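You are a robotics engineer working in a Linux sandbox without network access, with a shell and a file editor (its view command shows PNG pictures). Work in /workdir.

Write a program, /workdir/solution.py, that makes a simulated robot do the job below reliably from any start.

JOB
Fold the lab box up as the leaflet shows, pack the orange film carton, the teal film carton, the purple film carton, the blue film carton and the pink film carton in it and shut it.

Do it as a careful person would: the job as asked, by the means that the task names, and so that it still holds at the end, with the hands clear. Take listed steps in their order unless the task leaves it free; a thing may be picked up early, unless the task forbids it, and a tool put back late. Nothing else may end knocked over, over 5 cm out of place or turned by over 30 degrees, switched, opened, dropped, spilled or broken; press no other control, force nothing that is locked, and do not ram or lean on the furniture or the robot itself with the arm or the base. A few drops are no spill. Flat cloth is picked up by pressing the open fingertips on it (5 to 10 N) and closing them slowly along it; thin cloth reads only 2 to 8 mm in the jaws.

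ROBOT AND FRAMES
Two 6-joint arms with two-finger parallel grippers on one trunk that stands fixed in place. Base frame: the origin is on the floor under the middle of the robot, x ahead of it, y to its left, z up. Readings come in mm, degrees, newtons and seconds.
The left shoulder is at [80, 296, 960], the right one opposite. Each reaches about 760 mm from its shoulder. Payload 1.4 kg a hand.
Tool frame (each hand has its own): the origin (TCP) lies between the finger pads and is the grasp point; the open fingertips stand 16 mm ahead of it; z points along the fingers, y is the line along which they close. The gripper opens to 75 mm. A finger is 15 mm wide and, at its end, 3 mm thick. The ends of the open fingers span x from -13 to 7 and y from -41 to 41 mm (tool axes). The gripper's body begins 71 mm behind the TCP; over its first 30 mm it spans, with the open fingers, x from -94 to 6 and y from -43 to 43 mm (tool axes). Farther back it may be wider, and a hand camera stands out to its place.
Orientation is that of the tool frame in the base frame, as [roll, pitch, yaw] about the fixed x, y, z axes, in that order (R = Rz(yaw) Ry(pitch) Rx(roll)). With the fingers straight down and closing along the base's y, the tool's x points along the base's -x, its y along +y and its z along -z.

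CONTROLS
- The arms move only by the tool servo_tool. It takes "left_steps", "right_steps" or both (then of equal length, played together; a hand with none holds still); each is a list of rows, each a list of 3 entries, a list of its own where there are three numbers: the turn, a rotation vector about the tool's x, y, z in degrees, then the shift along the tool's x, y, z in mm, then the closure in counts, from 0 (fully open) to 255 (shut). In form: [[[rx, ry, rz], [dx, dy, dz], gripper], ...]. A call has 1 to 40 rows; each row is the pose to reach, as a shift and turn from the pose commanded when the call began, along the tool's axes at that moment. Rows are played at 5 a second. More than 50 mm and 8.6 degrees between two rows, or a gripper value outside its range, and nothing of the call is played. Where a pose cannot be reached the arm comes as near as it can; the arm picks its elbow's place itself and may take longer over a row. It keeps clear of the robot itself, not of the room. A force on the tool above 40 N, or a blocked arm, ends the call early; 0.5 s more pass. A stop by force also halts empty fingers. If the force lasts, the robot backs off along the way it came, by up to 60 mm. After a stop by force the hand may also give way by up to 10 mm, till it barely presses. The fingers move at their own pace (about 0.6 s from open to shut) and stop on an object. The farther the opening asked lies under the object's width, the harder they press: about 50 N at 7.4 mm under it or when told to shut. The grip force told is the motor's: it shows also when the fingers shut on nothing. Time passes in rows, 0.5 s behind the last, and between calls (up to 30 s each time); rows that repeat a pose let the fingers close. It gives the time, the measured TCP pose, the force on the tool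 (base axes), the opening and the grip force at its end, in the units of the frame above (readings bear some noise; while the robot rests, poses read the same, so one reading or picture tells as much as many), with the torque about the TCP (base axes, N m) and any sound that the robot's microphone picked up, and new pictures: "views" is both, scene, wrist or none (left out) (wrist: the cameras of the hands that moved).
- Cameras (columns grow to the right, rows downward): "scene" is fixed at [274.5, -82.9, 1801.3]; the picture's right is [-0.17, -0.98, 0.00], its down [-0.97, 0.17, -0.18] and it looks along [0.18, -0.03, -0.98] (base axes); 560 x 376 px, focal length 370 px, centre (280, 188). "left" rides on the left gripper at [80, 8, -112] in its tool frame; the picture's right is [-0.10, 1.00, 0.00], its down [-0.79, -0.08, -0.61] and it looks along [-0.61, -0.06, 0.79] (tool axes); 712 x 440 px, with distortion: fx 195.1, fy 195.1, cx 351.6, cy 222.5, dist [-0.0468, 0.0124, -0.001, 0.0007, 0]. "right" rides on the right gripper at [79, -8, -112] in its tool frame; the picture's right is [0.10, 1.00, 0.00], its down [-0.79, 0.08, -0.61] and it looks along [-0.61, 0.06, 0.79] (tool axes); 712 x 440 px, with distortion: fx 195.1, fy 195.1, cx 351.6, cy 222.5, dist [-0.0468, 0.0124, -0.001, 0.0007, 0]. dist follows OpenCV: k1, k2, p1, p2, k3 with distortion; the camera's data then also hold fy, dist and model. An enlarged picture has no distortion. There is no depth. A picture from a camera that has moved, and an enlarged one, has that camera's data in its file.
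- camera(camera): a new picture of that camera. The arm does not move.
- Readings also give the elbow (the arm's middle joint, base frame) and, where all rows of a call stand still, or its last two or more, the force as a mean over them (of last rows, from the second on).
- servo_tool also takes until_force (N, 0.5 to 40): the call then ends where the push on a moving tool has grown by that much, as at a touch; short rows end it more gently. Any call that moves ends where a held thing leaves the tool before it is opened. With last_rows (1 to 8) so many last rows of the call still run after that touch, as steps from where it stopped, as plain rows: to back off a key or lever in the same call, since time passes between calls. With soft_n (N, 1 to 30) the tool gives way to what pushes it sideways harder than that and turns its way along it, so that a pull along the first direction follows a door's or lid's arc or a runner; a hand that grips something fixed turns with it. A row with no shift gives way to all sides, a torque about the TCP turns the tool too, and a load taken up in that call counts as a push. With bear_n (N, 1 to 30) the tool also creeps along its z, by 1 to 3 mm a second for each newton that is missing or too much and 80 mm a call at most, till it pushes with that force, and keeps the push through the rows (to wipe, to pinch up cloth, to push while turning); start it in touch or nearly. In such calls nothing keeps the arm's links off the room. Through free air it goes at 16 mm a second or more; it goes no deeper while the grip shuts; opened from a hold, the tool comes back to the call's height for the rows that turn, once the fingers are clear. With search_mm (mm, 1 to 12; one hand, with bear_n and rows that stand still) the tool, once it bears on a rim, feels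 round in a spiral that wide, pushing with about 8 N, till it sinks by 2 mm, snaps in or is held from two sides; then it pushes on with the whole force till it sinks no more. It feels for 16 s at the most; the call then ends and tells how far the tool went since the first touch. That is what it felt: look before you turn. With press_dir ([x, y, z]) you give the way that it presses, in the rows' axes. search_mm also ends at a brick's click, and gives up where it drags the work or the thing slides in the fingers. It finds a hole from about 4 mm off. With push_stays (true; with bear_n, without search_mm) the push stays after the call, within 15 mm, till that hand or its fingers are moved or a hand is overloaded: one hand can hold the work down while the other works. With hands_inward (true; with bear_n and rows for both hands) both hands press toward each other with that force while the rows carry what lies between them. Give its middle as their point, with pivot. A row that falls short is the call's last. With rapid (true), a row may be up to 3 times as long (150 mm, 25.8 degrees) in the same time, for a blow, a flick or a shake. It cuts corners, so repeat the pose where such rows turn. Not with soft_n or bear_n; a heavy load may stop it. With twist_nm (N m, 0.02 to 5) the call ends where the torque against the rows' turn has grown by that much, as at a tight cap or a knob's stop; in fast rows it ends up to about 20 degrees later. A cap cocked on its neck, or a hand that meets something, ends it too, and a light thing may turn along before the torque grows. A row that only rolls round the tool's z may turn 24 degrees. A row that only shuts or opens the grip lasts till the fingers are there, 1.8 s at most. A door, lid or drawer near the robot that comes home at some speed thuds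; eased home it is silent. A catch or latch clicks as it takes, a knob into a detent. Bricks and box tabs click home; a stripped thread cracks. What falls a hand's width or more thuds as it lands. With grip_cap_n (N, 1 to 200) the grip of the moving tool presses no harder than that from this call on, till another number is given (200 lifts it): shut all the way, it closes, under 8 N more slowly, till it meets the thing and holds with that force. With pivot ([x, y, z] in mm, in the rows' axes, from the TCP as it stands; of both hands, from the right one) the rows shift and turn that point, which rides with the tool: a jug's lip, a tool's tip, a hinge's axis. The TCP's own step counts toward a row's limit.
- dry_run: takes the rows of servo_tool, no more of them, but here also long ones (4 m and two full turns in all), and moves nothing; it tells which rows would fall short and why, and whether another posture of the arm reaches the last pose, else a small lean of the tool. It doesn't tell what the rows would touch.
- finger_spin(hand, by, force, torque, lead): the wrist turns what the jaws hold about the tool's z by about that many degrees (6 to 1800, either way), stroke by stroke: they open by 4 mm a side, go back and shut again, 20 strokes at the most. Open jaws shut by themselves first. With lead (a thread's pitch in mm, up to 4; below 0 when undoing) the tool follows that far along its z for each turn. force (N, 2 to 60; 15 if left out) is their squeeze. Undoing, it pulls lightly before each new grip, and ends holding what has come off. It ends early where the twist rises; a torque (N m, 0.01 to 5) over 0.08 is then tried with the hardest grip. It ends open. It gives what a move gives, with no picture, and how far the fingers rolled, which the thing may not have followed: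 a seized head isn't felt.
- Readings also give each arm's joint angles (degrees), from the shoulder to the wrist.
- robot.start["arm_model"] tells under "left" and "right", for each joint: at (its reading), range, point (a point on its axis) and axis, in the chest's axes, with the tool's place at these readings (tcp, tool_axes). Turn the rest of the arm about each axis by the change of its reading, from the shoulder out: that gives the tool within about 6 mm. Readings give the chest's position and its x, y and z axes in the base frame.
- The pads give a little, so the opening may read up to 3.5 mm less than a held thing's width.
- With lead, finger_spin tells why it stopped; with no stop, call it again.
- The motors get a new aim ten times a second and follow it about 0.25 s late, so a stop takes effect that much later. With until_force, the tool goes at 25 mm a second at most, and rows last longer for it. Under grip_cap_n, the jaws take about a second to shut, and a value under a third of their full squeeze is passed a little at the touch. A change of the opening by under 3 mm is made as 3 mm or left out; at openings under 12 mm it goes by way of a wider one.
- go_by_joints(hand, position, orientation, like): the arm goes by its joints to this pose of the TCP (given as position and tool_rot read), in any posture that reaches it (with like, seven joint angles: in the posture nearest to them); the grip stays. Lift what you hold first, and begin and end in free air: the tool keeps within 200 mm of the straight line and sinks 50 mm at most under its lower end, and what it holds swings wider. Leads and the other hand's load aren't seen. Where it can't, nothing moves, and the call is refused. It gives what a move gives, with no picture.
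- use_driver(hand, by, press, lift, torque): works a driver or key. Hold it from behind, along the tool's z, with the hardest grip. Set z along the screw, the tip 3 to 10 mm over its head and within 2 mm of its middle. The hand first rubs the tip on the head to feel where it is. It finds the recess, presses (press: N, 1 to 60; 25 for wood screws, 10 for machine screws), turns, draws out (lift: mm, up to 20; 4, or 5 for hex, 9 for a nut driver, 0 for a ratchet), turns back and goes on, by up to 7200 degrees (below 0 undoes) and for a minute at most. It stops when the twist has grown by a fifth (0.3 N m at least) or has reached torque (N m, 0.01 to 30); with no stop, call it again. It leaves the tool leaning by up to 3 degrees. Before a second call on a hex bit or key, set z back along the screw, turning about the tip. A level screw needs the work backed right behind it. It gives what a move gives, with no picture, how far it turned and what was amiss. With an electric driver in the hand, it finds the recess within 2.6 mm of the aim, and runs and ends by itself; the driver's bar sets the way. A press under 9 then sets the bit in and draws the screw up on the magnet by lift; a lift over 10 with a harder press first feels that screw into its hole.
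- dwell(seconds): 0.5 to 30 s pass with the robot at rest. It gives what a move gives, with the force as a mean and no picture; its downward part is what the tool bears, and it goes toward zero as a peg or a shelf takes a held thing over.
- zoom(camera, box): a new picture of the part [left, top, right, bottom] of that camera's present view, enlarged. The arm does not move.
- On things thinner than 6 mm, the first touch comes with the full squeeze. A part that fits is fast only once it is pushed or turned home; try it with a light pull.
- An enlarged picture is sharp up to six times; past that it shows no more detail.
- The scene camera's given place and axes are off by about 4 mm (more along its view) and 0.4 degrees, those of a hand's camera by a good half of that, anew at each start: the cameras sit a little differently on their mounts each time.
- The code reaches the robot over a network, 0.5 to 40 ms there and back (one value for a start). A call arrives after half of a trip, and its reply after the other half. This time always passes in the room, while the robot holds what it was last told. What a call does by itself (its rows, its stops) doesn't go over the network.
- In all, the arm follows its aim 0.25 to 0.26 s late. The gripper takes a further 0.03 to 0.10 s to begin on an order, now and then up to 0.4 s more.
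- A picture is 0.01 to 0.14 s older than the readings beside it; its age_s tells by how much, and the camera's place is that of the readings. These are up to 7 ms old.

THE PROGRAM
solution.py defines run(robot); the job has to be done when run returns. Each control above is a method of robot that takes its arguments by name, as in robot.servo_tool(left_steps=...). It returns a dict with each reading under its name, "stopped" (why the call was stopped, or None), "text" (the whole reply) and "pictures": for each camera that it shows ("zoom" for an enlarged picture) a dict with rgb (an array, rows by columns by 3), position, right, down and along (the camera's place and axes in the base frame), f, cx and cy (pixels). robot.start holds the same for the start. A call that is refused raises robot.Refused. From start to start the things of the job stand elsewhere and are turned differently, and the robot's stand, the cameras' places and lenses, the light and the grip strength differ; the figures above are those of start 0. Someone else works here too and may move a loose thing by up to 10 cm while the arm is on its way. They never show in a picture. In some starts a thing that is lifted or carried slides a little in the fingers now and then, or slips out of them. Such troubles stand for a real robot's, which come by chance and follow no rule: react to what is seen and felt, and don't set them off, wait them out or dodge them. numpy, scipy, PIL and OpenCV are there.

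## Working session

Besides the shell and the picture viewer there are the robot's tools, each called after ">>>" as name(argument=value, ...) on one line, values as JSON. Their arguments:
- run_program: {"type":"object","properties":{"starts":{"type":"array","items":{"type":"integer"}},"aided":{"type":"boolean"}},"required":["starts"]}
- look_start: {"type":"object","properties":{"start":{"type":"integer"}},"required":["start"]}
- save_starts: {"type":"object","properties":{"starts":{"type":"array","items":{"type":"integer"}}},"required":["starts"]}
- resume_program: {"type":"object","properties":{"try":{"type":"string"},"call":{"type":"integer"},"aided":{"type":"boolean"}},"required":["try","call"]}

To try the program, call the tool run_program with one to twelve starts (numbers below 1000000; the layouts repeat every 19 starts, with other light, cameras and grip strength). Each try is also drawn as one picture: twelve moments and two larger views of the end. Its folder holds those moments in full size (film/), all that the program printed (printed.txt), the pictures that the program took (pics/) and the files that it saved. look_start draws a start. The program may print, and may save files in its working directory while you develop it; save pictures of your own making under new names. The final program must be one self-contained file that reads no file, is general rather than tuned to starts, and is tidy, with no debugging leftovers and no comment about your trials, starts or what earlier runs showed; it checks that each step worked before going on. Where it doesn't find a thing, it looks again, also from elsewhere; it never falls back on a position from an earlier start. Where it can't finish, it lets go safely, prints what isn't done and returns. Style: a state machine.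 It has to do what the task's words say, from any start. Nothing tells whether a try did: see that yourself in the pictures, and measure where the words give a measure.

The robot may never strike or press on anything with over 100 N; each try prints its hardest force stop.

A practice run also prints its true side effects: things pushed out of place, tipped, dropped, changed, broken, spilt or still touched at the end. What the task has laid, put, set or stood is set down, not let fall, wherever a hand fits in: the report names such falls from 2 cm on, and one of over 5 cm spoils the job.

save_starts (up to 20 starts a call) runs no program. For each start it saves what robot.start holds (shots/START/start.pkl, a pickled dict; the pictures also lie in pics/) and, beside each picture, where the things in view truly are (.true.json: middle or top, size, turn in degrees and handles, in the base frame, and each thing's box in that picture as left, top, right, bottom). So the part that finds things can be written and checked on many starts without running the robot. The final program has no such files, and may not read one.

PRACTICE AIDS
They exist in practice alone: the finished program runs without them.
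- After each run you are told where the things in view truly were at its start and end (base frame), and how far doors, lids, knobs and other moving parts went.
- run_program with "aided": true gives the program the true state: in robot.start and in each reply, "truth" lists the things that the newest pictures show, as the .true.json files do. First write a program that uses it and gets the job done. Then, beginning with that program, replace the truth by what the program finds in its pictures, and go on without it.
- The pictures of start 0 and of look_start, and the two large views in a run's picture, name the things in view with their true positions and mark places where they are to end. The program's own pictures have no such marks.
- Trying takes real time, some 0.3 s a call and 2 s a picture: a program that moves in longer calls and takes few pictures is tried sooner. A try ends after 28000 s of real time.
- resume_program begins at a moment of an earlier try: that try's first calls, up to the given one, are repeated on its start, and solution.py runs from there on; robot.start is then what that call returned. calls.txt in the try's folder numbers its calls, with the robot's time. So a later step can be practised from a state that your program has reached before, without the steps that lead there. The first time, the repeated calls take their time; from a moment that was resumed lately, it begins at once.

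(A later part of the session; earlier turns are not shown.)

```bash
cd /workdir && sed -n 1425,1795p solution.py
```

```text
# ---------------------------------------------------------------- handling the cartons

ROBOT_FRONT = np.array([(x, y, z) for x in (130, 166) for y in range(-600, 601, 10) for z in (817, 841, 865)], float)
STEEPEST_PRESS = 42   # the pitch up to which the fingertips touch with their pads
# In the box, in the order of packing: where a carton is lowered, where it is slid to, and its yaw.
PLACES = {LONG: [((-30, -15), (-44, -33), 90), ((30, -15), (44, -33), 90), ((0, -15), (0, -33), 90)],
          SHORT: [((22, 33), (32, 31), 0), ((-38, 33), (-32, 31), 0)]}


def corners_of(name, T):
    return apply(T, CUBE * CARTONS[name][0])


def hand_fits(arm, T, opening, obstacles):
    """Whether the arm reaches a pose, and the hand is clear there of the table and of these points."""
    return (arm.reaches(T) and apply(T, [(112, -24, -100), (112, 24, -100)])[:, 2].min() > TABLE + 16
            and not any_inside(hand_solids(T, opening, True), obstacles))


def tip_height(T, opening):
    """How high the lowest corner of the fingertips is over the table."""
    return apply(T, list(product((7, -8), (-opening / 2 - 2, opening / 2 + 2), TIP[2:])))[:, 2].min() - TABLE


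def awkwardness(pitch, lean, along):
    return abs(pitch) + 3 * abs(lean) + 2 * abs(along)


class Grasp:
    """A way to hold a carton: the tool's pose in the carton's frame."""

    def __init__(self, size, hand, flip, hold, gap):
        pitch, lean, along = hold
        self.kind = hand, flip, hold
        self.hand, self.opening, self.exact = hand, size[1] + gap + abs(lean) / 3, awkwardness(*hold) <= 15
        T = Aim(np.eye(4), (along, 0, 0), rot("z", flip) @ rot("x", lean) @ rot("y", -pitch), 0, (0, 0, 9)).pose
        clearance = 3 if not self.exact else size[2] - (21 if size == LONG else 18)
        self.pose = shift(0, 0, clearance - tip_height(on_table(0, 0) @ T, size[1])) @ T
        self.approach = (size[2] - clearance + 14) / -T[2, 2]
        self.cost = awkwardness(*hold) + 3 * (24 - gap)


HOLDS = [(pitch, lean, along)
         for pitch, lean, along in product((0, 15, 28, 38, -15, -25), (0, 9, -9, 17, -17), (0, 16, -16))
         if awkwardness(pitch, lean, along) <= 55]
GRASPS = {size: sorted((Grasp(size, *choice) for choice in product(HANDS, (0, 180), HOLDS, (24, 12))),
                       key=lambda grasp: grasp.cost)
          for size in (LONG, SHORT)}


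class Packer:
    # The left hand's places, yaws and pitches for looking over the table, and for looking behind things.
    SURVEY = (((340, 100, 1000), 0, 8), ((400, 190, 980), 0, 25), ((420, 60, 930), 0, 25))
    SIDEWAYS = (((300, 220, 935), 70, 0), ((480, 60, 935), 70, 12),
                ((520, 200, 935), 70, 12), ((520, 200, 935), -70, 12))

    def __init__(self, rig, sight):
        self.rig, self.sight = rig, sight
        self.cartons, self.table = {}, None
        self.packed = {}   # for each carton in the box, its entry of PLACES
        self.load = None   # the hand, the carton in it and the carton's pose in the tool's frame
        self.lost, self.handled, self.misses = set(CARTONS), [], []

    def camera_view(self, hand):
        arm = self.rig.arms[hand]
        return self.rig.picture(hand), arm.pose @ arm.mount

    def survey_aims(self, hand, stations=SURVEY):
        return [Aim(np.eye(4), np.multiply(place, (1, SIDE[hand], 1)), tilt(hand, 0, *turn), WIDEST)
                for place, *turn in stations]

    def take_turn(self, hand):
        self.rig.rest(other_hand(hand), self.clear_height())

    def clear_height(self):
        return max(edge_points(self.sight.state)[:, 2].max() - TABLE + 35, 90)

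    def search(self, views=()):
        """Find the lost cartons: in these views, else by looking over the table, else from the sides as well."""
        views = list(views)
        for stations in ((), self.SURVEY, self.SIDEWAYS):
            for hand in HANDS if self.lost and stations else ():
                self.take_turn(hand)
                for aim in self.survey_aims(hand, stations):
                    self.rig.travel(hand, aim, self.clear_height())
                    views.append(self.camera_view(hand))
            for name in [name for name in CARTONS if name in self.lost]:
                in_place = name in self.packed and any(shows_top(*view, name, self.cartons[name]) for view in views)
                T = self.cartons[name] if in_place else find_carton(views, name)
                if T is not None:
                    if name in self.packed and distance(T, self.cartons[name]) > 20:
                        del self.packed[name]
                    self.cartons[name] = T
                    self.lost.remove(name)
        if self.lost:
            raise Trouble(f"the {min(self.lost)} carton is not to be seen")

    def obstacles(self, name, state=None):
        """Points on all that a hand must not touch while it works on this carton, with the box in that state."""
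        state = self.sight.state if state is None else state
        lid = apply(panel_places(state)[PANEL_NAMES.index("lid")],
                    list(product(range(-60, 61, 20), range(-250, -100, 20), [CARD])))
        return np.vstack([ROBOT_FRONT, self.table.obstacles, edge_points(state)[::2], lid,
                          *[apply(T, TOP * CARTONS[other][0]) for other, T in self.cartons.items() if other != name]])

    def grasps(self, name):
        """All but those that have missed this carton too often."""
        return [grasp for grasp in GRASPS[CARTONS[name][0]] if self.misses.count((name, grasp.kind)) < 3]

    def fits(self, grasp, T, obstacles, opening=None):
        tool = T @ grasp.pose
        return all(hand_fits(self.rig.arms[grasp.hand], U, opening or grasp.opening, obstacles)
                   for U in (tool, shift(0, 0, 30) @ tool, tool @ shift(0, 0, -grasp.approach)))

    def free_spots(self, name, barred, near):
        """Poses on the bare table, outside the barred cells and off the other cartons; the nearest first."""
        others = footprint([corners_of(other, T) for other, T in self.cartons.items() if other != name])
        free, spots = np.uint8(self.table.free & ~barred & ~widened(others, 14)), []
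        for yaw in range(-90, 90, 15):
            shape = footprint([corners_of(name, pose(rot("z", yaw)))], np.full(2, -12 * CELL), (25, 25))
            room = cv2.erode(free, np.uint8(shape))[::3, ::3] > 0
            spots += [(x, y, yaw) for x, y, _ in GRID[::3, ::3][room]]
        return [on_table(*spot) for spot in sorted(spots, key=near)]

    def handy(self, name, open_box):
        """A test of whether a hand could take a carton from a pose into the box, once that is in this state."""
        size, obstacles = CARTONS[name][0], self.obstacles(name, open_box)
        inside = on_table(*open_box[PLACE]) @ pose(rot("z", PLACES[size][0][2]))
        grasps = [grasp for grasp in GRASPS[size] if grasp.exact and grasp.cost < 20
                  and self.rig.arms[grasp.hand].reaches(inside @ grasp.pose)]
        return lambda T: any(self.fits(grasp, T, obstacles) for grasp in grasps)

    def plan_move(self, name, barred, open_box):
        """A grasp, and a free spot that is handy for packing."""
        size, T, obstacles = CARTONS[name][0], self.cartons[name], self.obstacles(name)
        handy = self.handy(name, open_box)
        for grasp in islice((grasp for grasp in self.grasps(name) if self.fits(grasp, T, obstacles)), 8):
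            x, y, _ = arm_base(grasp.hand)
            spots = self.free_spots(name, barred | (GRID[..., 1] * SIDE[grasp.hand] < -150),
                                    lambda spot: np.hypot(spot[0] - x, spot[1] - y)
                                    + 0.5 * np.hypot(*(spot[:2] - T[:2, 3])))
            for spot in spots[:400]:
                if self.fits(grasp, spot, obstacles, size[1] + 12) and handy(spot):
                    return grasp, spot
        return None

    def plan_drag(self, name):
        """For a carton that no grasp reaches: a hand, its pose with the fingertips on the carton's top, and a way
        to drag it. The way runs about along the carton, which would roll if it were dragged sideways."""
        size, T, obstacles = CARTONS[name][0], self.cartons[name], self.obstacles(name)

        def graspable(way):
            return any(self.fits(grasp, shift(*way) @ T, obstacles) for grasp in GRASPS[size])

        if graspable(np.zeros(3)):
            return None
        hand = "left" if T[1, 3] > 0 else "right"
        ahead = unit((T[:3, 3] - arm_base(hand)) * (1, 1, 0))
        yaws = np.degrees(np.arctan2(ahead[1], ahead[0])) + np.array([0, 12, -12, 25, -25, 40, -40])
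        turns = [rot("z", yaw) @ rot("y", -pitch)
                 for pitch, yaw in product((20, 32, 38, STEEPEST_PRESS, 45, 47.5, 50), yaws)
                 if pitch <= STEEPEST_PRESS or abs(wrap(yaw - yaw_of(T), 180)) < 72 - size[1]]
        ways = [T[:3, :3] @ rot("z", aside) @ (length, 0, 0) for aside in (0, 17, -17, 35, -35)
                for length in (100, 70, 45, -45, -70, -100)]
        ways = [way for way in sorted(ways, key=ahead.dot) if self.table.top[footprint([[T[:3, 3] + way]])].any()]
        for way, turn in product([*filter(graspable, ways), *[way for way in ways if way @ ahead < -20]], turns):
            tool = Aim(np.eye(4), apply(T, (0, 0, size[2])), turn, 0, TIP_EDGE).pose
            steps = [shift(*way * s) for s in np.linspace(0, 1, 5)]
            if (all(hand_fits(self.rig.arms[hand], step @ tool, 0, obstacles) for step in steps)
                    and not any_inside(np.array([solid(corners_of(name, step @ T), 3) for step in steps[1:]]),
                                       obstacles - (0, 0, 10))):
                return hand, tool, way
        return None

    def next_place(self, name):
        return next(place for place in PLACES[CARTONS[name][0]] if place not in self.packed.values())

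    def place_in_box(self, name):
        *places, yaw = self.packed.get(name) or self.next_place(name)
        return [self.sight.box @ pose(rot("z", yaw), (*place, CARD)) for place in places]

    def plan_packing(self, name):
        """A grasp that also fits into the box, and the half turn that the carton is to get there."""
        size, obstacles, places = CARTONS[name][0], self.obstacles(name), self.place_in_box(name)
        for grasp, turn in product(self.grasps(name), (pose(), pose(rot("z", 180)))):
            if (grasp.exact and self.fits(grasp, self.cartons[name], obstacles)
                    and self.fits(grasp, shift(0, 0, 25) @ places[0] @ turn, obstacles, size[1])
                    and all(self.rig.arms[grasp.hand].reaches(place @ turn @ grasp.pose, 5) for place in places)):
                return grasp, turn
        return None

    def settle(self, hand, T, opening):
        """Move to a pose, and make up for what the readings then show to be missing."""
        arm, missing = self.rig.arms[hand], np.zeros(3)
        for _ in range(3):
            self.rig.move(hand, Aim.of(shift(*missing) @ T, opening), pace=10)
            error = apply(T, TIP) - apply(arm.pose, TIP)
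            if np.linalg.norm(error[:2]) < 1.5:
                break
            missing += 0.8 * error
        return shift(missing[0], missing[1], 0)

    def look_closely(self, hand, name):
        """Measure a carton under the hand anew, and note which others have been moved. Returns whether it was seen."""
        view, found = self.camera_view(hand), False
        for other, known in self.cartons.items():
            like, T = max((sighting for sighting in sightings(*view, other) if distance(sighting[1], known) < 130),
                          key=lambda sighting: sighting[0], default=(0, known))
            if like > 0.4 if other == name else like > 0.7 and distance(T, known) > 25 and other not in self.packed:
                self.cartons[other] = T if T[:3, 0] @ known[:3, 0] > 0 else T @ pose(rot("z", 180))
                found |= other == name
        return found

    def approach(self, hand, name, tool, opening):
        """Bring a hand near its pose at a carton and look, if need be also from the sides of that place.
        Returns whether the carton still lies about as it did."""
        planned, arm, height = self.cartons[name], self.rig.arms[hand], self.clear_height()
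        near = arm.raised(tool @ shift(0, 0, -50), 70)
        self.handled.append(name)
        self.take_turn(hand)
        for T in (near, *[arm.raised(near @ shift(x, y, 0), height) for x, y in ((-50, 0), (0, 55), (0, -55))]):
            self.rig.travel(hand, Aim.of(T, opening if T is near else WIDEST), height)
            if self.look_closely(hand, name):
                break
        else:
            self.lost.add(name)
            return False
        if T is not near:
            self.rig.travel(hand, Aim.of(near, opening), height)
        return distance(self.cartons[name], planned) < 12 and abs(yaw_of(inverse(planned) @ self.cartons[name])) < 12

    def pull(self, name, hand, tool, way):
        """Drag a carton under shut fingertips. If they slant too much to take it along, they pinch its top instead."""
        def on(s, up, press=0, pull=0, opening=0):
            return Aim.of(shift(*way * s + (0, 0, up)) @ tool, opening, TIP_EDGE, pull * unit(way) - (0, 0, press))

        planned, rig = self.cartons[name], self.rig
        if not self.approach(hand, name, tool, WIDEST):
            return
        tool = shift(*(self.cartons[name] - planned)[:3, 3]) @ tool
        tool = self.settle(hand, on(0, 15).pose, 0) @ tool
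        self.lost.add(name)
        rig.move(hand, on(0, -3), on(0, -3, 2), pace=4)
        if -tool[2, 2] > np.cos(np.radians(STEEPEST_PRESS + 1)):
            rig.move(hand, on(0, -3, 4), on(0.1, -3, 4, 2), on(1, -3, 4, 2), on(1, 0), on(1, 20), pace=4)
        else:
            top = tip_height(rig.arms[hand].pose, 0) - CARTONS[name][0][2]
            rig.move(hand, on(0, top + 8), *[on(0, top + 8, opening=WIDEST)] * 4,
                     on(0, top - 15, opening=WIDEST), pace=4)
            rig.set_jaws(hand, 0, rows=10, grip_cap_n=8)
            with suppress(Trouble):
                rig.move(hand, on(1, top - 12), pace=4)
            rig.set_jaws(hand, WIDEST, grip_cap_n=200)
        self.lost.remove(name)
        self.cartons[name] = shift(*way) @ self.cartons[name]
        self.approach(hand, name, on(1, 0).pose, WIDEST)

    def pick(self, name, grasp):
        """Take a carton up. Returns False if it no longer lies as planned."""
        hand, arm = grasp.hand, self.rig.arms[grasp.hand]
        self.misses.append((name, grasp.kind))
        if not self.approach(hand, name, self.cartons[name] @ grasp.pose, grasp.opening):
            return False
        tool = self.cartons[name] @ grasp.pose
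        tool = self.settle(hand, tool @ shift(0, 0, -grasp.approach), grasp.opening) @ tool
        self.rig.move(hand, *[Aim.of(shift(0, 0, -down) @ tool, grasp.opening)
                              for down in (0, *[tip_height(tool, grasp.opening) + 12] * 2)], pace=6)
        table = tip_height(arm.pose, grasp.opening) + 1   # where the readings put the table under the fingertips
        if table > 14:
            return False
        self.rig.move(hand, Aim.of(shift(0, 0, table) @ tool, grasp.opening), pace=4)
        self.rig.set_jaws(hand, 0, rows=8, grip_cap_n=8)
        width = CARTONS[name][0][1]
        if not width - 5 < arm.opening < width + 9:
            self.rig.set_jaws(hand, grasp.opening, grip_cap_n=200)
            return False
        held = inverse(shift(0, 0, arm.pose[2, 3] - arm.aim.pose[2, 3]) @ grasp.pose)
        self.load, self.misses = (hand, name, held), []
        self.rig.move(hand, Aim.of(shift(0, 0, 30) @ arm.aim.pose, 0), Aim.of(arm.raised(arm.aim.pose, 70), 0), pace=10)
        self.in_hand(hand, name, held)
        return True

    def in_hand(self, hand, name, held):
        """Measure how far a carton has slid across the fingers, or out of them."""
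        arm, picture = self.rig.arms[hand], self.rig.picture(hand)
        if arm.opening < 15:
            raise Trouble(f"the {name} carton slipped out")
        for _, shapes in colour_patches(picture, name)[-1:]:
            like, (slid, sunk) = fit_carton(picture, arm.mount, name, shapes, lambda p: held @ shift(p[0], 0, -p[1]),
                                            [(0.1, 0.1), (0.1, 15)])
            if like > 0.55 and sunk > -8:
                return held @ shift(slid, 0, 3 - sunk if sunk > 11 else 0)
        return held

    def put(self, hand, name, held, lowered, final):
        """Lower a held carton, slide it to its final pose and let go. Returns False if it comes down on something."""
        arm, tool = self.rig.arms[hand], inverse(held)
        lead = self.settle(hand, shift(0, 0, 52 if lowered is not final else 30) @ lowered @ tool, 0)
        self.rig.move(hand, Aim.of(lead @ shift(0, 0, 4) @ lowered @ tool, 0), pace=6)
        if arm.pose[2, 3] - arm.aim.pose[2, 3] > 10:
            return False
        self.rig.move(hand, *[Aim.of(lead @ shift(0, 0, up) @ final @ tool, 0) for up in (3, -4, -4)], pace=4)
        self.load, self.cartons[name] = None, final
        self.rig.set_jaws(hand, arm.opening + 7, grip_cap_n=200)
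        self.rig.move(hand, Aim.of(shift(0, 0, 35) @ arm.aim.pose, arm.aim.opening), pace=7)
        return True

    def lay_down(self, spot):
        hand, name, held = self.load
        self.rig.travel(hand, Aim.of(self.rig.arms[hand].raised(spot @ inverse(held), 70), 0), self.clear_height())
        if not self.put(hand, name, self.in_hand(hand, name, held), spot, spot):
            raise Trouble(f"the {name} carton came down on something")

    def unload(self):
        """After trouble: lay a carton that is still held back where it lay, or note that it is lost."""
        if self.load:
            hand, name, _ = self.load
            arm = self.rig.arms[hand]
            self.lost.add(name)
            try:
                self.rig.set_jaws(hand, 0, rows=8)
                if arm.opening > 20:
                    self.lay_down(self.cartons[name])
            finally:
                self.load = None

    def move(self, name, barred, open_box):
        """Try to lay a carton where it is handy, off the barred cells. Returns False if there is no way to."""
        plan = self.plan_move(name, barred, open_box)
        if plan and self.pick(name, plan[0]):
            self.lay_down(plan[1])
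        return bool(plan)

    def pack(self, name):
        """Try to pack a carton. Returns False if there is no way to."""
        plan = self.plan_packing(name)
        if plan and self.pick(name, plan[0]):
            self.lay_in(plan[1])
        return bool(plan)

    def drag(self, name):
        """Try to drag a carton nearer. Returns False if there is no way to, or no need."""
        plan = self.plan_drag(name)
        if plan:
            self.pull(name, *plan)
        return bool(plan)

    def lay_in(self, turn):
        hand, name, held = self.load
        for frontward in (0, 5, 9):
            over = self.rig.arms[hand].raised(self.place_in_box(name)[0] @ turn @ inverse(held), 90)
            self.rig.travel(hand, Aim.of(over, 0), self.clear_height())
            self.sight.look(hand)
            held, (lowered, final) = self.in_hand(hand, name, held), self.place_in_box(name)
            if self.put(hand, name, held, shift(0, frontward, 0) @ lowered @ turn, final @ turn):
                self.packed[name] = self.next_place(name)
                return self.check_box(hand)
        raise Trouble(f"the {name} carton does not go in")

    def check_box(self, hand):
        """Look into the box. A carton that is not seen in its place there is to be sought."""
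        self.rig.move(hand, Aim.of(self.rig.arms[hand].raised(self.rig.arms[hand].aim.pose, 100), WIDEST))
        view = self.sight.look(hand, pushed=(-5, 0, 5, 10))
        for name in list(self.packed) if view else ():
            self.cartons[name] = self.place_in_box(name)[1]
            if not shows_top(view.picture, view.camera(self.sight.state), name, self.cartons[name]):
                self.lost.add(name)
```

```bash
cd /workdir && sed -n 1795,2060p solution.py
```

```text
# ---------------------------------------------------------------- the job, as a state machine

BLANK_AT, TRAY_AT, LID_AT, FAR_WING_AT, PACK_AT = (346, 45), (390, 40), (364, 100), (325, 100), (345, 20)
# Where the box and the hands come lower than a carton's top while the box is folded, as x and y ranges.
WORK_AREAS = (((150, 510), (-265, 230)), ((150, 530), (-110, 130)), ((150, 565), (-80, 60)),
              ((230, 420), (230, 360)), ((150, 300), (-380, 0)))
# The left hand's places and turns for close views of the blank.
CLOSE_VIEWS = (((390, 70, 830), (0, -75)), ((350, 170, 850), (40, 0)),
               ((340, 110, 860), (15, 60)), ((330, 110, 880), (0, -20, 30)))
OPEN_BOX = {"floor": 0, "back": 35, "lid": 0, "flap": 60}   # the creases that are not square while it is packed


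class Job:
    """Each state does one step, checks it and names the next state. After trouble it is entered anew."""

    def __init__(self, robot):
        self.rig = Rig(robot)
        self.sight = Sight(self.rig)
        self.folder, self.packer = Folder(self.rig, self.sight), Packer(self.rig, self.sight)

    def run(self, state="survey"):
        troubles, reason = 0, "it took too many steps"
        for _ in range(90):
            try:
                state, troubles = getattr(self, state)(), 0
            except Trouble as trouble:
                troubles, reason = troubles + 1, trouble
                self.withdraw()
            if state == "done":
                print("The box is folded, packed and shut.")
                return
            if troubles == 4:
                break
        self.withdraw()
        print(f"Not done: '{state.replace('_', ' ')}' and all that follows it, because {reason}.")

    def withdraw(self):
        """Put down what is held, let go of the box and take both hands away."""
        with suppress(Trouble):
            self.packer.unload()
        for hand in sorted(HANDS, key=lambda hand: -self.rig.arms[hand].aim.force[2]):
            arm = self.rig.arms[hand]
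            for _ in range(3):
                with suppress(Trouble):
                    self.rig.move(hand, *[Aim.of(arm.pose, arm.opening + 14 * (arm.grip > 3 and arm.opening > 1))] * 4,
                                  grip_cap_n=200)
                    self.rig.rest(hand, self.packer.clear_height())
                    break

    def survey(self):
        """Find the blank and the cartons, and learn each arm's errors from views of the blank."""
        rig, sight, views = self.rig, self.sight, []
        for hand in HANDS:
            rig.jump(hand, pose(DOWN, (300, 300 * SIDE[hand], 980)))
        for hand in HANDS:
            overview, *others = self.packer.survey_aims(hand)
            for aim in (overview, *others):
                rig.travel(hand, aim)
                if sight.look(hand, moved=0, turned_by=180):
                    views.append(sight.last)
                    break
            else:
                raise Trouble("the blank is not to be seen")
            self.measure_mount(hand)
            closer = [Aim(np.eye(4), np.multiply(place, (1, SIDE[hand], 1)), tilt(hand, *turn), WIDEST)
                      for place, turn in CLOSE_VIEWS]
            for aim in closer + others:
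                rig.travel(hand, aim)
                if sight.look(hand, moved=0):
                    views.append(sight.last)
            rig.rest(hand)
        views = [(view, sight.redone(view, state)) for view, state in views]
        self.packer.search([(view.picture, view.camera(state)) for view, state in views])
        self.packer.table = TableMap(views, panel_corners(sight.state),
                                     [corners_of(*item) for item in self.packer.cartons.items()])
        return "clear_space"

    def measure_mount(self, hand):
        """Find the camera's place on the hand from its view of the fingertips over the card."""
        arm, found = self.rig.arms[hand], []
        for along in ((90, 60, 20) if hand == "left" else (-190, -150, -60)):
            x, y, _ = apply(self.sight.box, (20, along, 0))
            T = Aim(np.eye(4), (max(x - 45, 290), y, TABLE + 65), np.eye(3), WIDEST).pose
            self.rig.travel(hand, Aim.of(arm.raised(T, 0), WIDEST), 60)
            picture = Picture(self.rig.call("zoom", camera=hand, box=[275, 155, 430, 250])["pictures"]["zoom"])
            mount = mount_from_fingertips(picture, arm.mount, WIDEST)
            if mount is not None and np.linalg.norm(mount - arm.mount) < 10:
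                found.append(mount)
        if found:
            arm.mount = np.median(found, axis=0)

    def spot(self, place, hand):
        """A place for the box, shifted for a hand that works close to the robot's body and is not where it reads."""
        return place[0] + 0.7 * self.sight.state[OFFSET[hand]][6], place[1]

    def blank_on_its_way(self):
        steps = np.repeat([self.sight.state], 8, axis=0)
        steps[:, PLACE] = np.linspace(self.sight.state[PLACE], (*BLANK_AT, 0), 8)
        return footprint([np.vstack(panel_corners(state)) for state in steps])

    def clear_space(self):
        """Move the cartons that lie where the box is to be folded, and those that it would put out of reach.
        A carton for which its hand finds no room is laid in the middle, for the other hand."""
        packer, open_box = self.packer, self.sight.state.copy()
        open_box[PLACE], open_box[ANGLES] = (*PACK_AT, 0), [OPEN_BOX.get(name, 90) for name in PANELS]
        barred = footprint([list(product(*area)) for area in WORK_AREAS]) | widened(self.blank_on_its_way(), 10)
        middle = footprint([list(product((300, 450), (-80, 80)))])
        packer.search()
        in_the_way = [name for name, T in packer.cartons.items() if (footprint([corners_of(name, T)]) & barred).any()]
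        awkward = [name for name, T in packer.cartons.items() if not packer.handy(name, open_box)(T)]
        aside = widened(barred, 8)
        if (any(packer.move(name, cells, open_box) for cells in (aside, ~middle) for name in in_the_way)
                or any(packer.move(name, aside, open_box) for name in awkward)
                or any(packer.drag(name) for name in awkward + in_the_way)):
            return "clear_space"
        if in_the_way:
            packer.lost.update(in_the_way)
            raise Trouble("there is no room to fold the box")
        return "place_blank"

    def place_blank(self):
        return "fold_sides" if self.folder.slide(*BLANK_AT) else "clear_space"

    def fold_sides(self):
        """Each side in turn is slid to where the hands get at it, worked up off the table and creased."""
        folder = self.folder
        for name, place, pinned in (("far side", BLANK_AT, (-8, 50, CARD)),
                                    ("near side", self.spot(TRAY_AT, "left"), (25, 58, CARD))):
            flat = folder.angle(name) <= LIFTED
            if folder.angle(name) > 78:
                continue
            if folder.slide(*place, tolerance=7 if flat else 12):
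                self.rig.rest("right")
                if flat:
                    folder.lift("left", name)
                else:
                    folder.hold("left", pinned, 36, -90, 25)
                    folder.set_crease(name, 81, 156, folder.lay_over)
            return "fold_sides"
        return "fold_ears" if folder.slide(*self.spot(TRAY_AT, "left"), tolerance=10) else "fold_sides"

    def fold_ears(self):
        folder = self.folder
        for hand, holder, end in (("right", "left", "back"), ("left", "right", "front")):
            self.rig.rest(hand)
            folder.hold(holder, (-4, 50 * SIDE[holder], CARD), 33, -90)
            for name, top in ((f"far {end} ear", 130), (f"near {end} ear", 138)):
                folder.set_crease(name, 78, top, folder.swing_ear)
        for name in ("far side", "near side"):
            folder.set_crease(name, 82, 106, folder.nudge_side)
        return "roll_front_wall"

    def roll_front_wall(self):
        """The right hand still pins the box down, unless a stop has ended that."""
        folder, loose = self.folder, {"front": (10, 96)}
        flat = folder.angle("front") < 20
        folder.inspect("left", "front", None if flat else loose)
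        folder.lift("left", "inner", 11)
        if not self.rig.arms["right"].aim.force.any():
            if flat:
                folder.slide(*self.spot(TRAY_AT, "left"), tolerance=15)
            folder.hold("right", (-4, -50, CARD), 33, -90)
            folder.inspect("left", "front")
        clicks = self.rig.clicks
        folder.roll_front()
        folder.press_tabs(clicks)
        if self.rig.clicks > clicks:
            self.sight.expect({"rim": 88, "inner": 92})
        folder.inspect("left", "front", loose)
        if folder.angle("front") < 82:
            raise Trouble("the tabs do not hold")
        self.sight.locked = {"front": 88.5, "rim": 88, "inner": 91, "far side": 89.5, "near side": 89.5,
                             "far front ear": 90, "near front ear": 90}
        return "seat_tabs"

    def seat_tabs(self):
        self.rig.rest("left")
        self.rig.rest("right")
        self.folder.press_rim()
        return "square_back_ears"

    def square_back_ears(self):
        """The sides are firm now. The back wall can rise only if the ears are out of its way."""
        folder, ears = self.folder, ("far back ear", "near back ear")
        folder.hold("left", (0, 68, 49), 45, 0, 18)
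        folder.inspect("right", "tray", {name: about(folder.angle(name), 20, 20) for name in ears})
        for name, top in zip(ears, (133, 142)):
            folder.set_crease(name, 86, top, folder.swing_ear)
        return "crease_lid"

    def crease_lid(self):
        """Crease the flap and the wings while the lid still lies on the table."""
        folder = self.folder
        for place, panels in ((LID_AT, [("flap", 58, 112), ("near wing", 86, 149)]),
                              (FAR_WING_AT, [("far wing", 91, 155)])):
            if all(folder.angle(name) > least - 6 for name, least, *_ in panels):
                continue
            folder.carry(*self.spot(place, "right"))
            self.rig.rest("left")
            folder.inspect("right", "flap")
            for name, *_ in panels:
                folder.lift("right", name)
            self.rig.rest("right")
            folder.hold("left", (0, -150, CARD), 35, -20)
            for panel in panels:
                folder.set_crease(*panel, folder.lay_over)
        return "raise_back_wall"

    def raise_back_wall(self):
        self.folder.carry(*PACK_AT)
        self.folder.inspect("right", "near wing")
        self.rig.rest("right")
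        self.folder.set_crease("back", 25, 90, self.folder.bend_back_wall)
        return "pack"

    def pack(self):
        """Pack one carton, the long ones first; or else lay it, or a neighbour, where it can be packed from."""
        packer = self.packer
        packer.search()
        left = [name for name in CARTONS if name not in packer.packed]
        if not left:
            return "shut"
        due = [name for name in left if CARTONS[name][0] == CARTONS[left[0]][0]]
        near = [name for name in left
                if any(distance(packer.cartons[name], packer.cartons[other]) < 130 for other in due)]
        barred = widened(footprint(panel_corners(self.sight.state)), 30)
        if (any(packer.pack(name) for name in due) or any(packer.drag(name) for name in due)
                or any(packer.move(name, barred, self.sight.state) for name in sorted(near, key=packer.handled.count))):
            return "pack"
        packer.lost.update(left)
        raise Trouble("a carton is out of reach")

    def shut(self):
        self.rig.rest("right", OVER_LID)
        aimed = self.folder.bring_lid_over()
        if not any(self.folder.tuck_flap(aimed) for _ in range(3)):
            raise Trouble("the flap does not go in")
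        self.folder.press_lid()
        return "check_lid"

    def check_lid(self):
        folder = self.folder
        self.rig.rest("right", OVER_LID)
        self.rig.travel("left", folder.aim("left", *folder.VIEWS["left"]["flap"]))
        self.sight.expect({"flap": 55})
        lid = folder.see_lid(back=(34, 88), lid=(35, 98))
        if lid > 72:
            lid = folder.see_lid(lid=(70, 98), flap=(45, 85))
        self.rig.rest("left")
        if lid > 88.5:
            return "done"
        if lid < 72:
            return "shut"
        self.rig.travel("right", folder.on_lid(90, 90, 20, 74, off=60), OVER_LID)
        folder.press_lid()
        folder.unhook_flap()
        raise Trouble("the lid does not stay shut")


def run(robot):
    Job(robot).run()
```

```bash
cd /workdir && cp solution.py view/final_v3.py && python3 -m pyflakes solution.py 2>&1 | head; cat sm; cat lg
```

```text
python3.13: No module named pyflakes
#!/usr/bin/env python3
# ./sm [NNN] : very short summary
import sys,glob,re,os,collections
os.chdir('/workdir');n=sys.argv[1] if len(sys.argv)>1 else sorted(os.listdir('runs'))[-1][:3]
for d in sorted(glob.glob('runs/%s*'%n)):
    o=[];c=collections.Counter();stroke=0
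    def flush():
        o.extend('%s%s'%(k,'x%d'%v if v>1 else '') for k,v in c.items());c.clear()
    for l in open(d+'/log.txt'):
        w=l.split()
        if not w: continue
        last=w[-1].split('>')[-1] if w[-1].split('>')[-1] not in('persist','travel','wait','set_jaws') or '>' not in w[-1] else '>'.join(w[-1].split('>')[-2:]).replace('>persist','')
        if w[0]=='#': flush();o.append('#%s@%s'%(w[1].replace('fold_','').split('_')[0],w[2]))
        elif w[0]=='TROUBLE': flush();o.append('TROUBLE@%s(%s %s)'%(w[1],'' if 'stopped' in l else ' '.join(w[2:-1])[:32],last))
        elif w[0]=='CRASH': o.append(l)
        elif w[0]=='END': flush();a=dict(zip(w[3::2],w[4::2]));o.append('END@%s %s'%(w[1],' '.join(k+a[k] for k in('lid','rim') if k in a)))
        elif w[0]=='TEXT':
            k='F'+re.search(r'at (\d+) N',l)[1] if 'passed its limit' in l else 'BLOCK' if 'blocked' in l else 'MEET' if 'would meet' in l else 'reach' if 'out of reach' in l else 'LEFT' if 'left the tool' in l else ''.join(w[3:-1])[:14]
            if not(k=='LEFT' and last=='stroke'): c[k+':'+last]+=1
        elif w[0]=='look':
            if 'NO' in w: c['NO']+=1
            for k,a,b in re.findall(r'(\w+) (-?\d+)/(-?\d+)',l):
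                if abs(int(a)-int(b))>9 and not(k[-1]=='E' and int(b)<0) and k not in('flap',): c['~'+k]+=1
        elif w[0] in('pick','drag'): c[w[0]]+=1
        elif w[0]=='put': c['put'+w[2][0]]+=1
        elif w[:2]==['->','no']: c['no']+=1
    s=' '.join(o);print(d[5:].replace('start',''),s if len(s)<900 else s[:600]+' … '+s[-280:])
#!/usr/bin/env python3
# ./lg [NNN|NNN_startK] [maxchars] [from-state]
import sys,glob,re,os,collections
os.chdir('/workdir');n=sys.argv[1] if len(sys.argv)>1 and sys.argv[1]!='.' else sorted(os.listdir('runs'))[-1][:3]
cap=int(sys.argv[2]) if len(sys.argv)>2 else 1100
for d in sorted(glob.glob('runs/%s*'%n)):
    if '_' in n and not d.endswith(n): continue
    if not os.path.exists(d+'/log.txt'): print('==',d,'no log');continue
    o='';cnt=collections.Counter();on=len(sys.argv)<4;seen=collections.Counter()
    for l in open(d+'/log.txt'):
        l=re.sub(r'\s+',' ',l.strip()).replace('[ ','[');m=re.match(r'look \d+ . (0\.9\d|1\.00) \d+ ([A-Za-z].*)',l)
        if l.startswith('#'):
            if cnt: o+=' {'+', '.join('%s x%d'%kv for kv in cnt.items())+'}'
            cnt.clear();seen.clear()
            on=on or sys.argv[3] in l
        if not on: cnt.clear();continue
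        l=l.replace('go>','').replace('the held thing left the tool; CPM','LEFT').replace('stopped in row','row')
        l=l.replace('; the commanded pose is now the measured one','').replace('; CPM','').replace('(the readings are from after the stop)','').replace('the force on the tool passed its limit','FORCE').replace(' hand)',')')
        if l.startswith('TROUBLE') and 'row' in l: o+=' TROUBLE';continue
        if l.startswith('TIGHT'): cnt['TIGHT '+'/'.join(re.findall(r"'(\w+)'",l))+' '+l.split()[-1].split('>')[-1]]+=1
        elif 'out of reach' in l and l.startswith('TEXT'): cnt[('MEET ' if 'meet' in l else 'reach ')+l.split()[-1].split('>')[-1]]+=1
        elif m:
            bad=[x for x in re.findall(r'(\w+) (-?\d+)/(-?\d+|\?)',m[2]) if x[2]!='?' and abs(int(x[1])-int(x[2]))>5]
            o+=' '+(m[2] if bad or cap>3000 else '.')+(';' if bad or cap>3000 else '')
        elif re.match('(lay|ear) ',l): o+=' >'+l.split()[2]
        elif l.startswith('pick'): o+=' '+l.replace('cost ','c').replace(' 740','').replace('pick ','')+';'
        elif l.startswith('#'): o+='\n'+re.sub(r' t=\d+','',l)
        else:
            k=l.split()[0];seen[k]+=1
            if k=='look' and seen[k]>3 and cap<=3000: cnt['look']+=1
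            else: o+=(' ' if l.startswith('->') else '\n')+l
    if cnt: o+=' {'+', '.join('%s x%d'%kv for kv in cnt.items())+'}'
    if len(o)>cap: o=o[:cap*2//5]+' …… '+o[-cap*3//5:]
    print('== '+d[5:]+o)
```

>>> run_program(starts=[260,261,262,263,264,265,266,267,268,269,270,271])

```text
start 260: the program ran to its end; ended at 2059 s after 905 calls; force stops 0; side effects: none; picture: runs/143_start260/film.png
truly, at the start (base frame, mm): lab box middle [344.0, 214.0, 741.0], turned -173.0 degrees; orange film carton middle [551.0, 400.0, 754.0], turned 104.0 degrees; lab box inside top [344.0, 212.0, 743.0], turned -173.0 degrees; teal film carton middle [559.0, 214.0, 754.0], turned -109.0 degrees; purple film carton middle [533.0, -38.0, 754.0], turned 22.0 degrees; blue film carton middle [426.0, -185.0, 758.0], turned 164.0 degrees; pink film carton middle [520.0, -145.0, 758.0], turned 71.0 degrees; lab box front wall middle [331.0, 314.0, 741.0], turned to -0.0 degrees (shut 90.0, open 0.0); lab box right side middle [239.0, 200.0, 741.0], turned to -0.0 degrees (shut 90.0, open 0.0); lab box wall top middle [327.0, 341.0, 741.0], turned to -0.0 degrees (shut 90.0, open 0.0); lab box right front ear middle [226.0, 302.0, 741.0], turned to -0.0 degrees (shut 90.0, open 0.0); lab box inner wall middle [324.0, 368.0, 741.0], turned to 0.0 degrees (shut 90.0, open 0.0); lab box back wall middle [357.0, 114.0, 741.0], turned to -0.0 degrees (shut 90.0, open 0.0); lab box left side middle [448.0, 227.0, 741.0], turned to -0.0 degrees (shut 90.0, open 0.0); lab box right back ear middle [252.0, 101.0, 741.0], turned to 0.0 degrees (shut 90.0, open 0.0); lab box left front ear middle [435.0, 329.0, 741.0], turned to -0.0 degrees (shut 90.0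, open 0.0)
truly, at the end (base frame, mm): lab box middle [342.0, 23.0, 741.0], turned -178.0 degrees; lab box inside top [342.0, 22.0, 743.0], turned -178.0 degrees; lab box wall top middle [340.0, 97.0, 789.0], turned to 93.0 degrees (shut 90.0, open 0.0); lab box front wall middle [340.0, 100.0, 766.0], turned to 89.4 degrees (shut 90.0, open 0.0); lab box inner wall middle [340.0, 93.0, 765.0], turned to 86.2 degrees (shut 90.0, open 0.0); yellow-dotted cap middle [315.0, 525.0, 746.0], turned 90.0 degrees; lab box back wall middle [345.0, -54.0, 766.0], turned to 87.5 degrees (shut 90.0, open 0.0); blue-dotted cap middle [410.0, 525.0, 746.0], turned 90.0 degrees; lab box left back ear middle [399.0, -49.0, 766.0], turned to 89.4 degrees (shut 90.0, open 0.0); lab box lid middle [343.0, 16.0, 786.0], turned to 95.1 degrees (shut 90.0, open 0.0); lab box right side middle [261.0, 21.0, 766.0], turned to 89.7 degrees (shut 90.0, open 0.0); lab box right lid wing middle [265.0, 16.0, 768.0], turned to 89.8 degrees (shut 90.0, open 0.0); lab box left side middle [424.0, 26.0, 766.0], turned to 89.7 degrees (shut 90.0, open 0.0); lab box left lid wing middle [419.0, 21.0, 768.0], turned to 92.0 degrees (shut 90.0, open 0.0); green-taped lens middle [315.0, 615.0, 773.0], turned -105.0 degrees; green-dotted cap middle [220.0, 585.0, 746.0], turned 90.0 degrees
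truly, parts that move: lab box front wall turns from 90 (shut) to 0 (open) degrees: -0 at the start, -0.1 to 90.6 on the way, 89.4 at the end; lab box right side turns from 90 (shut) to 0 (open) degrees: -0 at the start, -0 to 146.5 on the way, 89.7 at the end; lab box wall top turns from 90 (shut) to 0 (open) degrees: -0 at the start, -0.5 to 94.5 on the way, 93 at the end; lab box right front ear turns from 90 (shut) to 0 (open) degrees: -0 at the start, -27.9 to 142.1 on the way, 89.6 at the end; lab box inner wall turns from 90 (shut) to 0 (open) degrees: 0 at the start, 0 to 138.9 on the way, 86.2 at the end; lab box back wall turns from 90 (shut) to 0 (open) degrees: -0 at the start, -6.9 to 90.5 on the way, 87.5 at the end; lab box left side turns from 90 (shut) to 0 (open) degrees: -0 at the start, -0 to 147.2 on the way, 89.7 at the end; lab box right back ear turns from 90 (shut) to 0 (open) degrees: 0 at the start, -27.9 to 154.2 on the way, 89.4 at the end
The box is folded, packed and shut.

start 261: the program ran to its end; ended at 1973 s after 885 calls; force stops 0; side effects: none; picture: runs/143_start261/film.png
truly, at the start (base frame, mm): lab box middle [308.0, 26.0, 741.0], turned 161.0 degrees; orange film carton middle [526.0, 178.0, 754.0], turned 161.0 degrees; lab box inside top [307.0, 24.0, 743.0], turned 161.0 degrees; teal film carton middle [524.0, -42.0, 754.0], turned -97.0 degrees; purple film carton middle [462.0, 332.0, 754.0], turned 165.0 degrees; blue film carton middle [510.0, -135.0, 758.0], turned 142.0 degrees; pink film carton middle [598.0, -271.0, 758.0], turned 32.0 degrees; lab box inner wall middle [357.0, 173.0, 741.0], turned to 0.0 degrees (shut 90.0, open 0.0); lab box wall top middle [349.0, 147.0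, 741.0], turned to -0.0 degrees (shut 90.0, open 0.0); lab box front wall middle [340.0, 122.0, 741.0], turned to -0.0 degrees (shut 90.0, open 0.0); lab box right front ear middle [241.0, 157.0, 741.0], turned to -0.0 degrees (shut 90.0, open 0.0); lab box left front ear middle [441.0, 89.0, 741.0], turned to -0.0 degrees (shut 90.0, open 0.0); lab box right side middle [208.0, 60.0, 741.0], turned to 0.0 degrees (shut 90.0, open 0.0); lab box left side middle [408.0, -8.0, 741.0], turned to -0.0 degrees (shut 90.0, open 0.0); lab box back wall middle [276.0, -69.0, 741.0], turned to -0.0 degrees (shut 90.0, open 0.0); yellow-dotted cap middle [315.0, 475.0, 746.0], turned 90.0 degrees
truly, at the end (base frame, mm): lab box middle [348.0, 19.0, 741.0], turned -180.0 degrees; lab box inside top [348.0, 17.0, 743.0], turned -180.0 degrees; lab box wall top middle [347.0, 92.0, 789.0], turned to 91.5 degrees (shut 90.0, open 0.0); yellow-dotted cap middle [315.0, 475.0, 746.0], turned 90.0 degrees; lab box front wall middle [347.0, 95.0, 766.0], turned to 89.4 degrees (shut 90.0, open 0.0); lab box right front ear middle [295.0, 92.0, 766.0], turned to 89.6 degrees (shut 90.0, open 0.0); blue-dotted cap middle [410.0, 475.0, 746.0], turned 90.0 degrees; lab box inner wall middle [347.0, 88.0, 766.0], turned to 87.6 degrees (shut 90.0, open 0.0); lab box back wall middle [348.0, -59.0, 766.0], turned to 87.6 degrees (shut 90.0, open 0.0); green-taped lens middle [315.0, 565.0, 773.0], turned -105.0 degrees; lab box left back ear middle [402.0, -55.0, 766.0], turned to 89.4 degrees (shut 90.0, open 0.0); green-dotted cap middle [220.0, 535.0, 746.0], turned 90.0 degrees; white-taped lens middle [415.0, 565.0, 776.0], turned -95.0 degrees; lab box lid middle [348.0, 11.0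, 786.0], turned to 95.1 degrees (shut 90.0, open 0.0); lab box right side middle [266.0, 18.0, 766.0], turned to 89.7 degrees (shut 90.0, open 0.0); lab box right lid wing middle [271.0, 13.0, 768.0], turned to 90.0 degrees (shut 90.0, open 0.0)
truly, parts that move: lab box inner wall turns from 90 (shut) to 0 (open) degrees: 0 at the start, 0 to 128.7 on the way, 87.6 at the end; lab box wall top turns from 90 (shut) to 0 (open) degrees: -0 at the start, -0.4 to 93.2 on the way, 91.5 at the end; lab box front wall turns from 90 (shut) to 0 (open) degrees: -0 at the start, -0.1 to 90.6 on the way, 89.4 at the end; lab box right front ear turns from 90 (shut) to 0 (open) degrees: -0 at the start, -24.8 to 144.7 on the way, 89.6 at the end; lab box left front ear turns from 90 (shut) to 0 (open) degrees: -0 at the start, -28.2 to 136.2 on the way, 89.6 at the end; lab box right side turns from 90 (shut) to 0 (open) degrees: 0 at the start, 0 to 145 on the way, 89.7 at the end; lab box left side turns from 90 (shut) to 0 (open) degrees: -0 at the start, -0 to 146.8 on the way, 89.6 at the end; lab box back wall turns from 90 (shut) to 0 (open) degrees: -0 at the start, -6.4 to 90.5 on the way, 87.6 at the end
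The box is folded, packed and shut.

start 262: the program ran to its end; ended at 1877 s after 834 calls; force stops 0; side effects: none; picture: runs/143_start262/film.png
truly, at the start (base frame, mm): lab box middle [301.0, 6.0, 741.0], turned -167.0 degrees; orange film carton middle [490.0, 275.0, 754.0], turned -97.0 degrees; lab box inside top [301.0, 5.0, 743.0], turned -167.0 degrees; teal film carton middle [542.0, 130.0, 754.0], turned -90.0 degrees; purple film carton middle [508.0, -42.0, 754.0], turned -28.0 degrees; blue film carton middle [536.0, -143.0, 758.0], turned -37.0 degrees; pink film carton middle [593.0, -268.0, 758.0], turned 38.0 degrees; lab box lid middle [345.0, -185.0, 741.0], turned to 0.0 degrees (shut 90.0, open 0.0); green-taped lens middle [315.0, 565.0, 773.0], turned -105.0 degrees; lab box right lid wing middle [252.0, -209.0, 741.0], turned to 0.0 degrees (shut 90.0, open 0.0); yellow-dotted cap middle [315.0, 475.0, 746.0], turned 90.0 degrees; lab box back wall middle [323.0, -92.0, 741.0], turned to -0.0 degrees (shut 90.0, open 0.0); lab box right back ear middle [220.0, -115.0, 741.0], turned to 0.0 degrees (shut 90.0, open 0.0); green-dotted cap middle [220.0, 535.0, 746.0], turned 90.0 degrees; lab box lid flap middle [365.0, -273.0, 741.0], turned to 0.0 degrees (shut 90.0, open 0.0); lab box left lid wing middle [438.0, -166.0, 741.0], turned to 0.0 degrees (shut 90.0, open 0.0)
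truly, at the end (base frame, mm): lab box middle [350.0, 23.0, 741.0], turned -179.0 degrees; lab box inside top [350.0, 22.0, 743.0], turned -179.0 degrees; lab box wall top middle [349.0, 97.0, 789.0], turned to 90.7 degrees (shut 90.0, open 0.0); yellow-dotted cap middle [315.0, 475.0, 746.0], turned 90.0 degrees; lab box front wall middle [349.0, 100.0, 766.0], turned to 89.4 degrees (shut 90.0, open 0.0); lab box inner wall middle [349.0, 93.0, 766.0], turned to 88.5 degrees (shut 90.0, open 0.0); blue-dotted cap middle [410.0, 475.0, 746.0], turned 90.0 degrees; lab box lid flap middle [349.0, 88.0, 763.0], turned to 84.6 degrees (shut 90.0, open 0.0); lab box back wall middle [351.0, -54.0, 766.0], turned to 87.5 degrees (shut 90.0, open 0.0); green-taped lens middle [315.0, 565.0, 773.0], turned -105.0 degrees; lab box left back ear middle [405.0, -50.0, 766.0], turned to 89.5 degrees (shut 90.0, open 0.0); white-taped lens middle [415.0, 565.0, 776.0], turned -95.0 degrees; lab box lid middle [350.0, 16.0, 786.0], turned to 95.1 degrees (shut 90.0, open 0.0); lab box right side middle [268.0, 23.0, 766.0], turned to 89.7 degrees (shut 90.0, open 0.0); lab box right lid wing middle [273.0, 18.0, 768.0], turned to 89.4 degrees (shut 90.0, open 0.0); lab box left side middle [432.0, 24.0, 766.0], turned to 89.7 degrees (shut 90.0, open 0.0)
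truly, parts that move: lab box lid turns from 90 (shut) to 0 (open) degrees: 0 at the start, -19.1 to 95.1 on the way, 95.1 at the end; lab box right lid wing turns from 90 (shut) to 0 (open) degrees: 0 at the start, 0 to 157.8 on the way, 89.4 at the end; lab box back wall turns from 90 (shut) to 0 (open) degrees: -0 at the start, -1.2 to 90.5 on the way, 87.5 at the end; lab box right back ear turns from 90 (shut) to 0 (open) degrees: 0 at the start, -27.9 to 152.3 on the way, 89.5 at the end; lab box lid flap turns from 90 (shut) to 0 (open) degrees: 0 at the start, 0 to 110.5 on the way, 84.6 at the end; lab box left lid wing turns from 90 (shut) to 0 (open) degrees: 0 at the start, 0 to 156.7 on the way, 92.5 at the end; lab box inner wall turns from 90 (shut) to 0 (open) degrees: 0 at the start, 0 to 129.1 on the way, 88.5 at the end; lab box wall top turns from 90 (shut) to 0 (open) degrees: -0 at the start, -0.4 to 92.1 on the way, 90.7 at the end
The box is folded, packed and shut.

start 263: the program ran to its end; ended at 1967 s after 862 calls; force stops 0; side effects: none; picture: runs/143_start263/film.png
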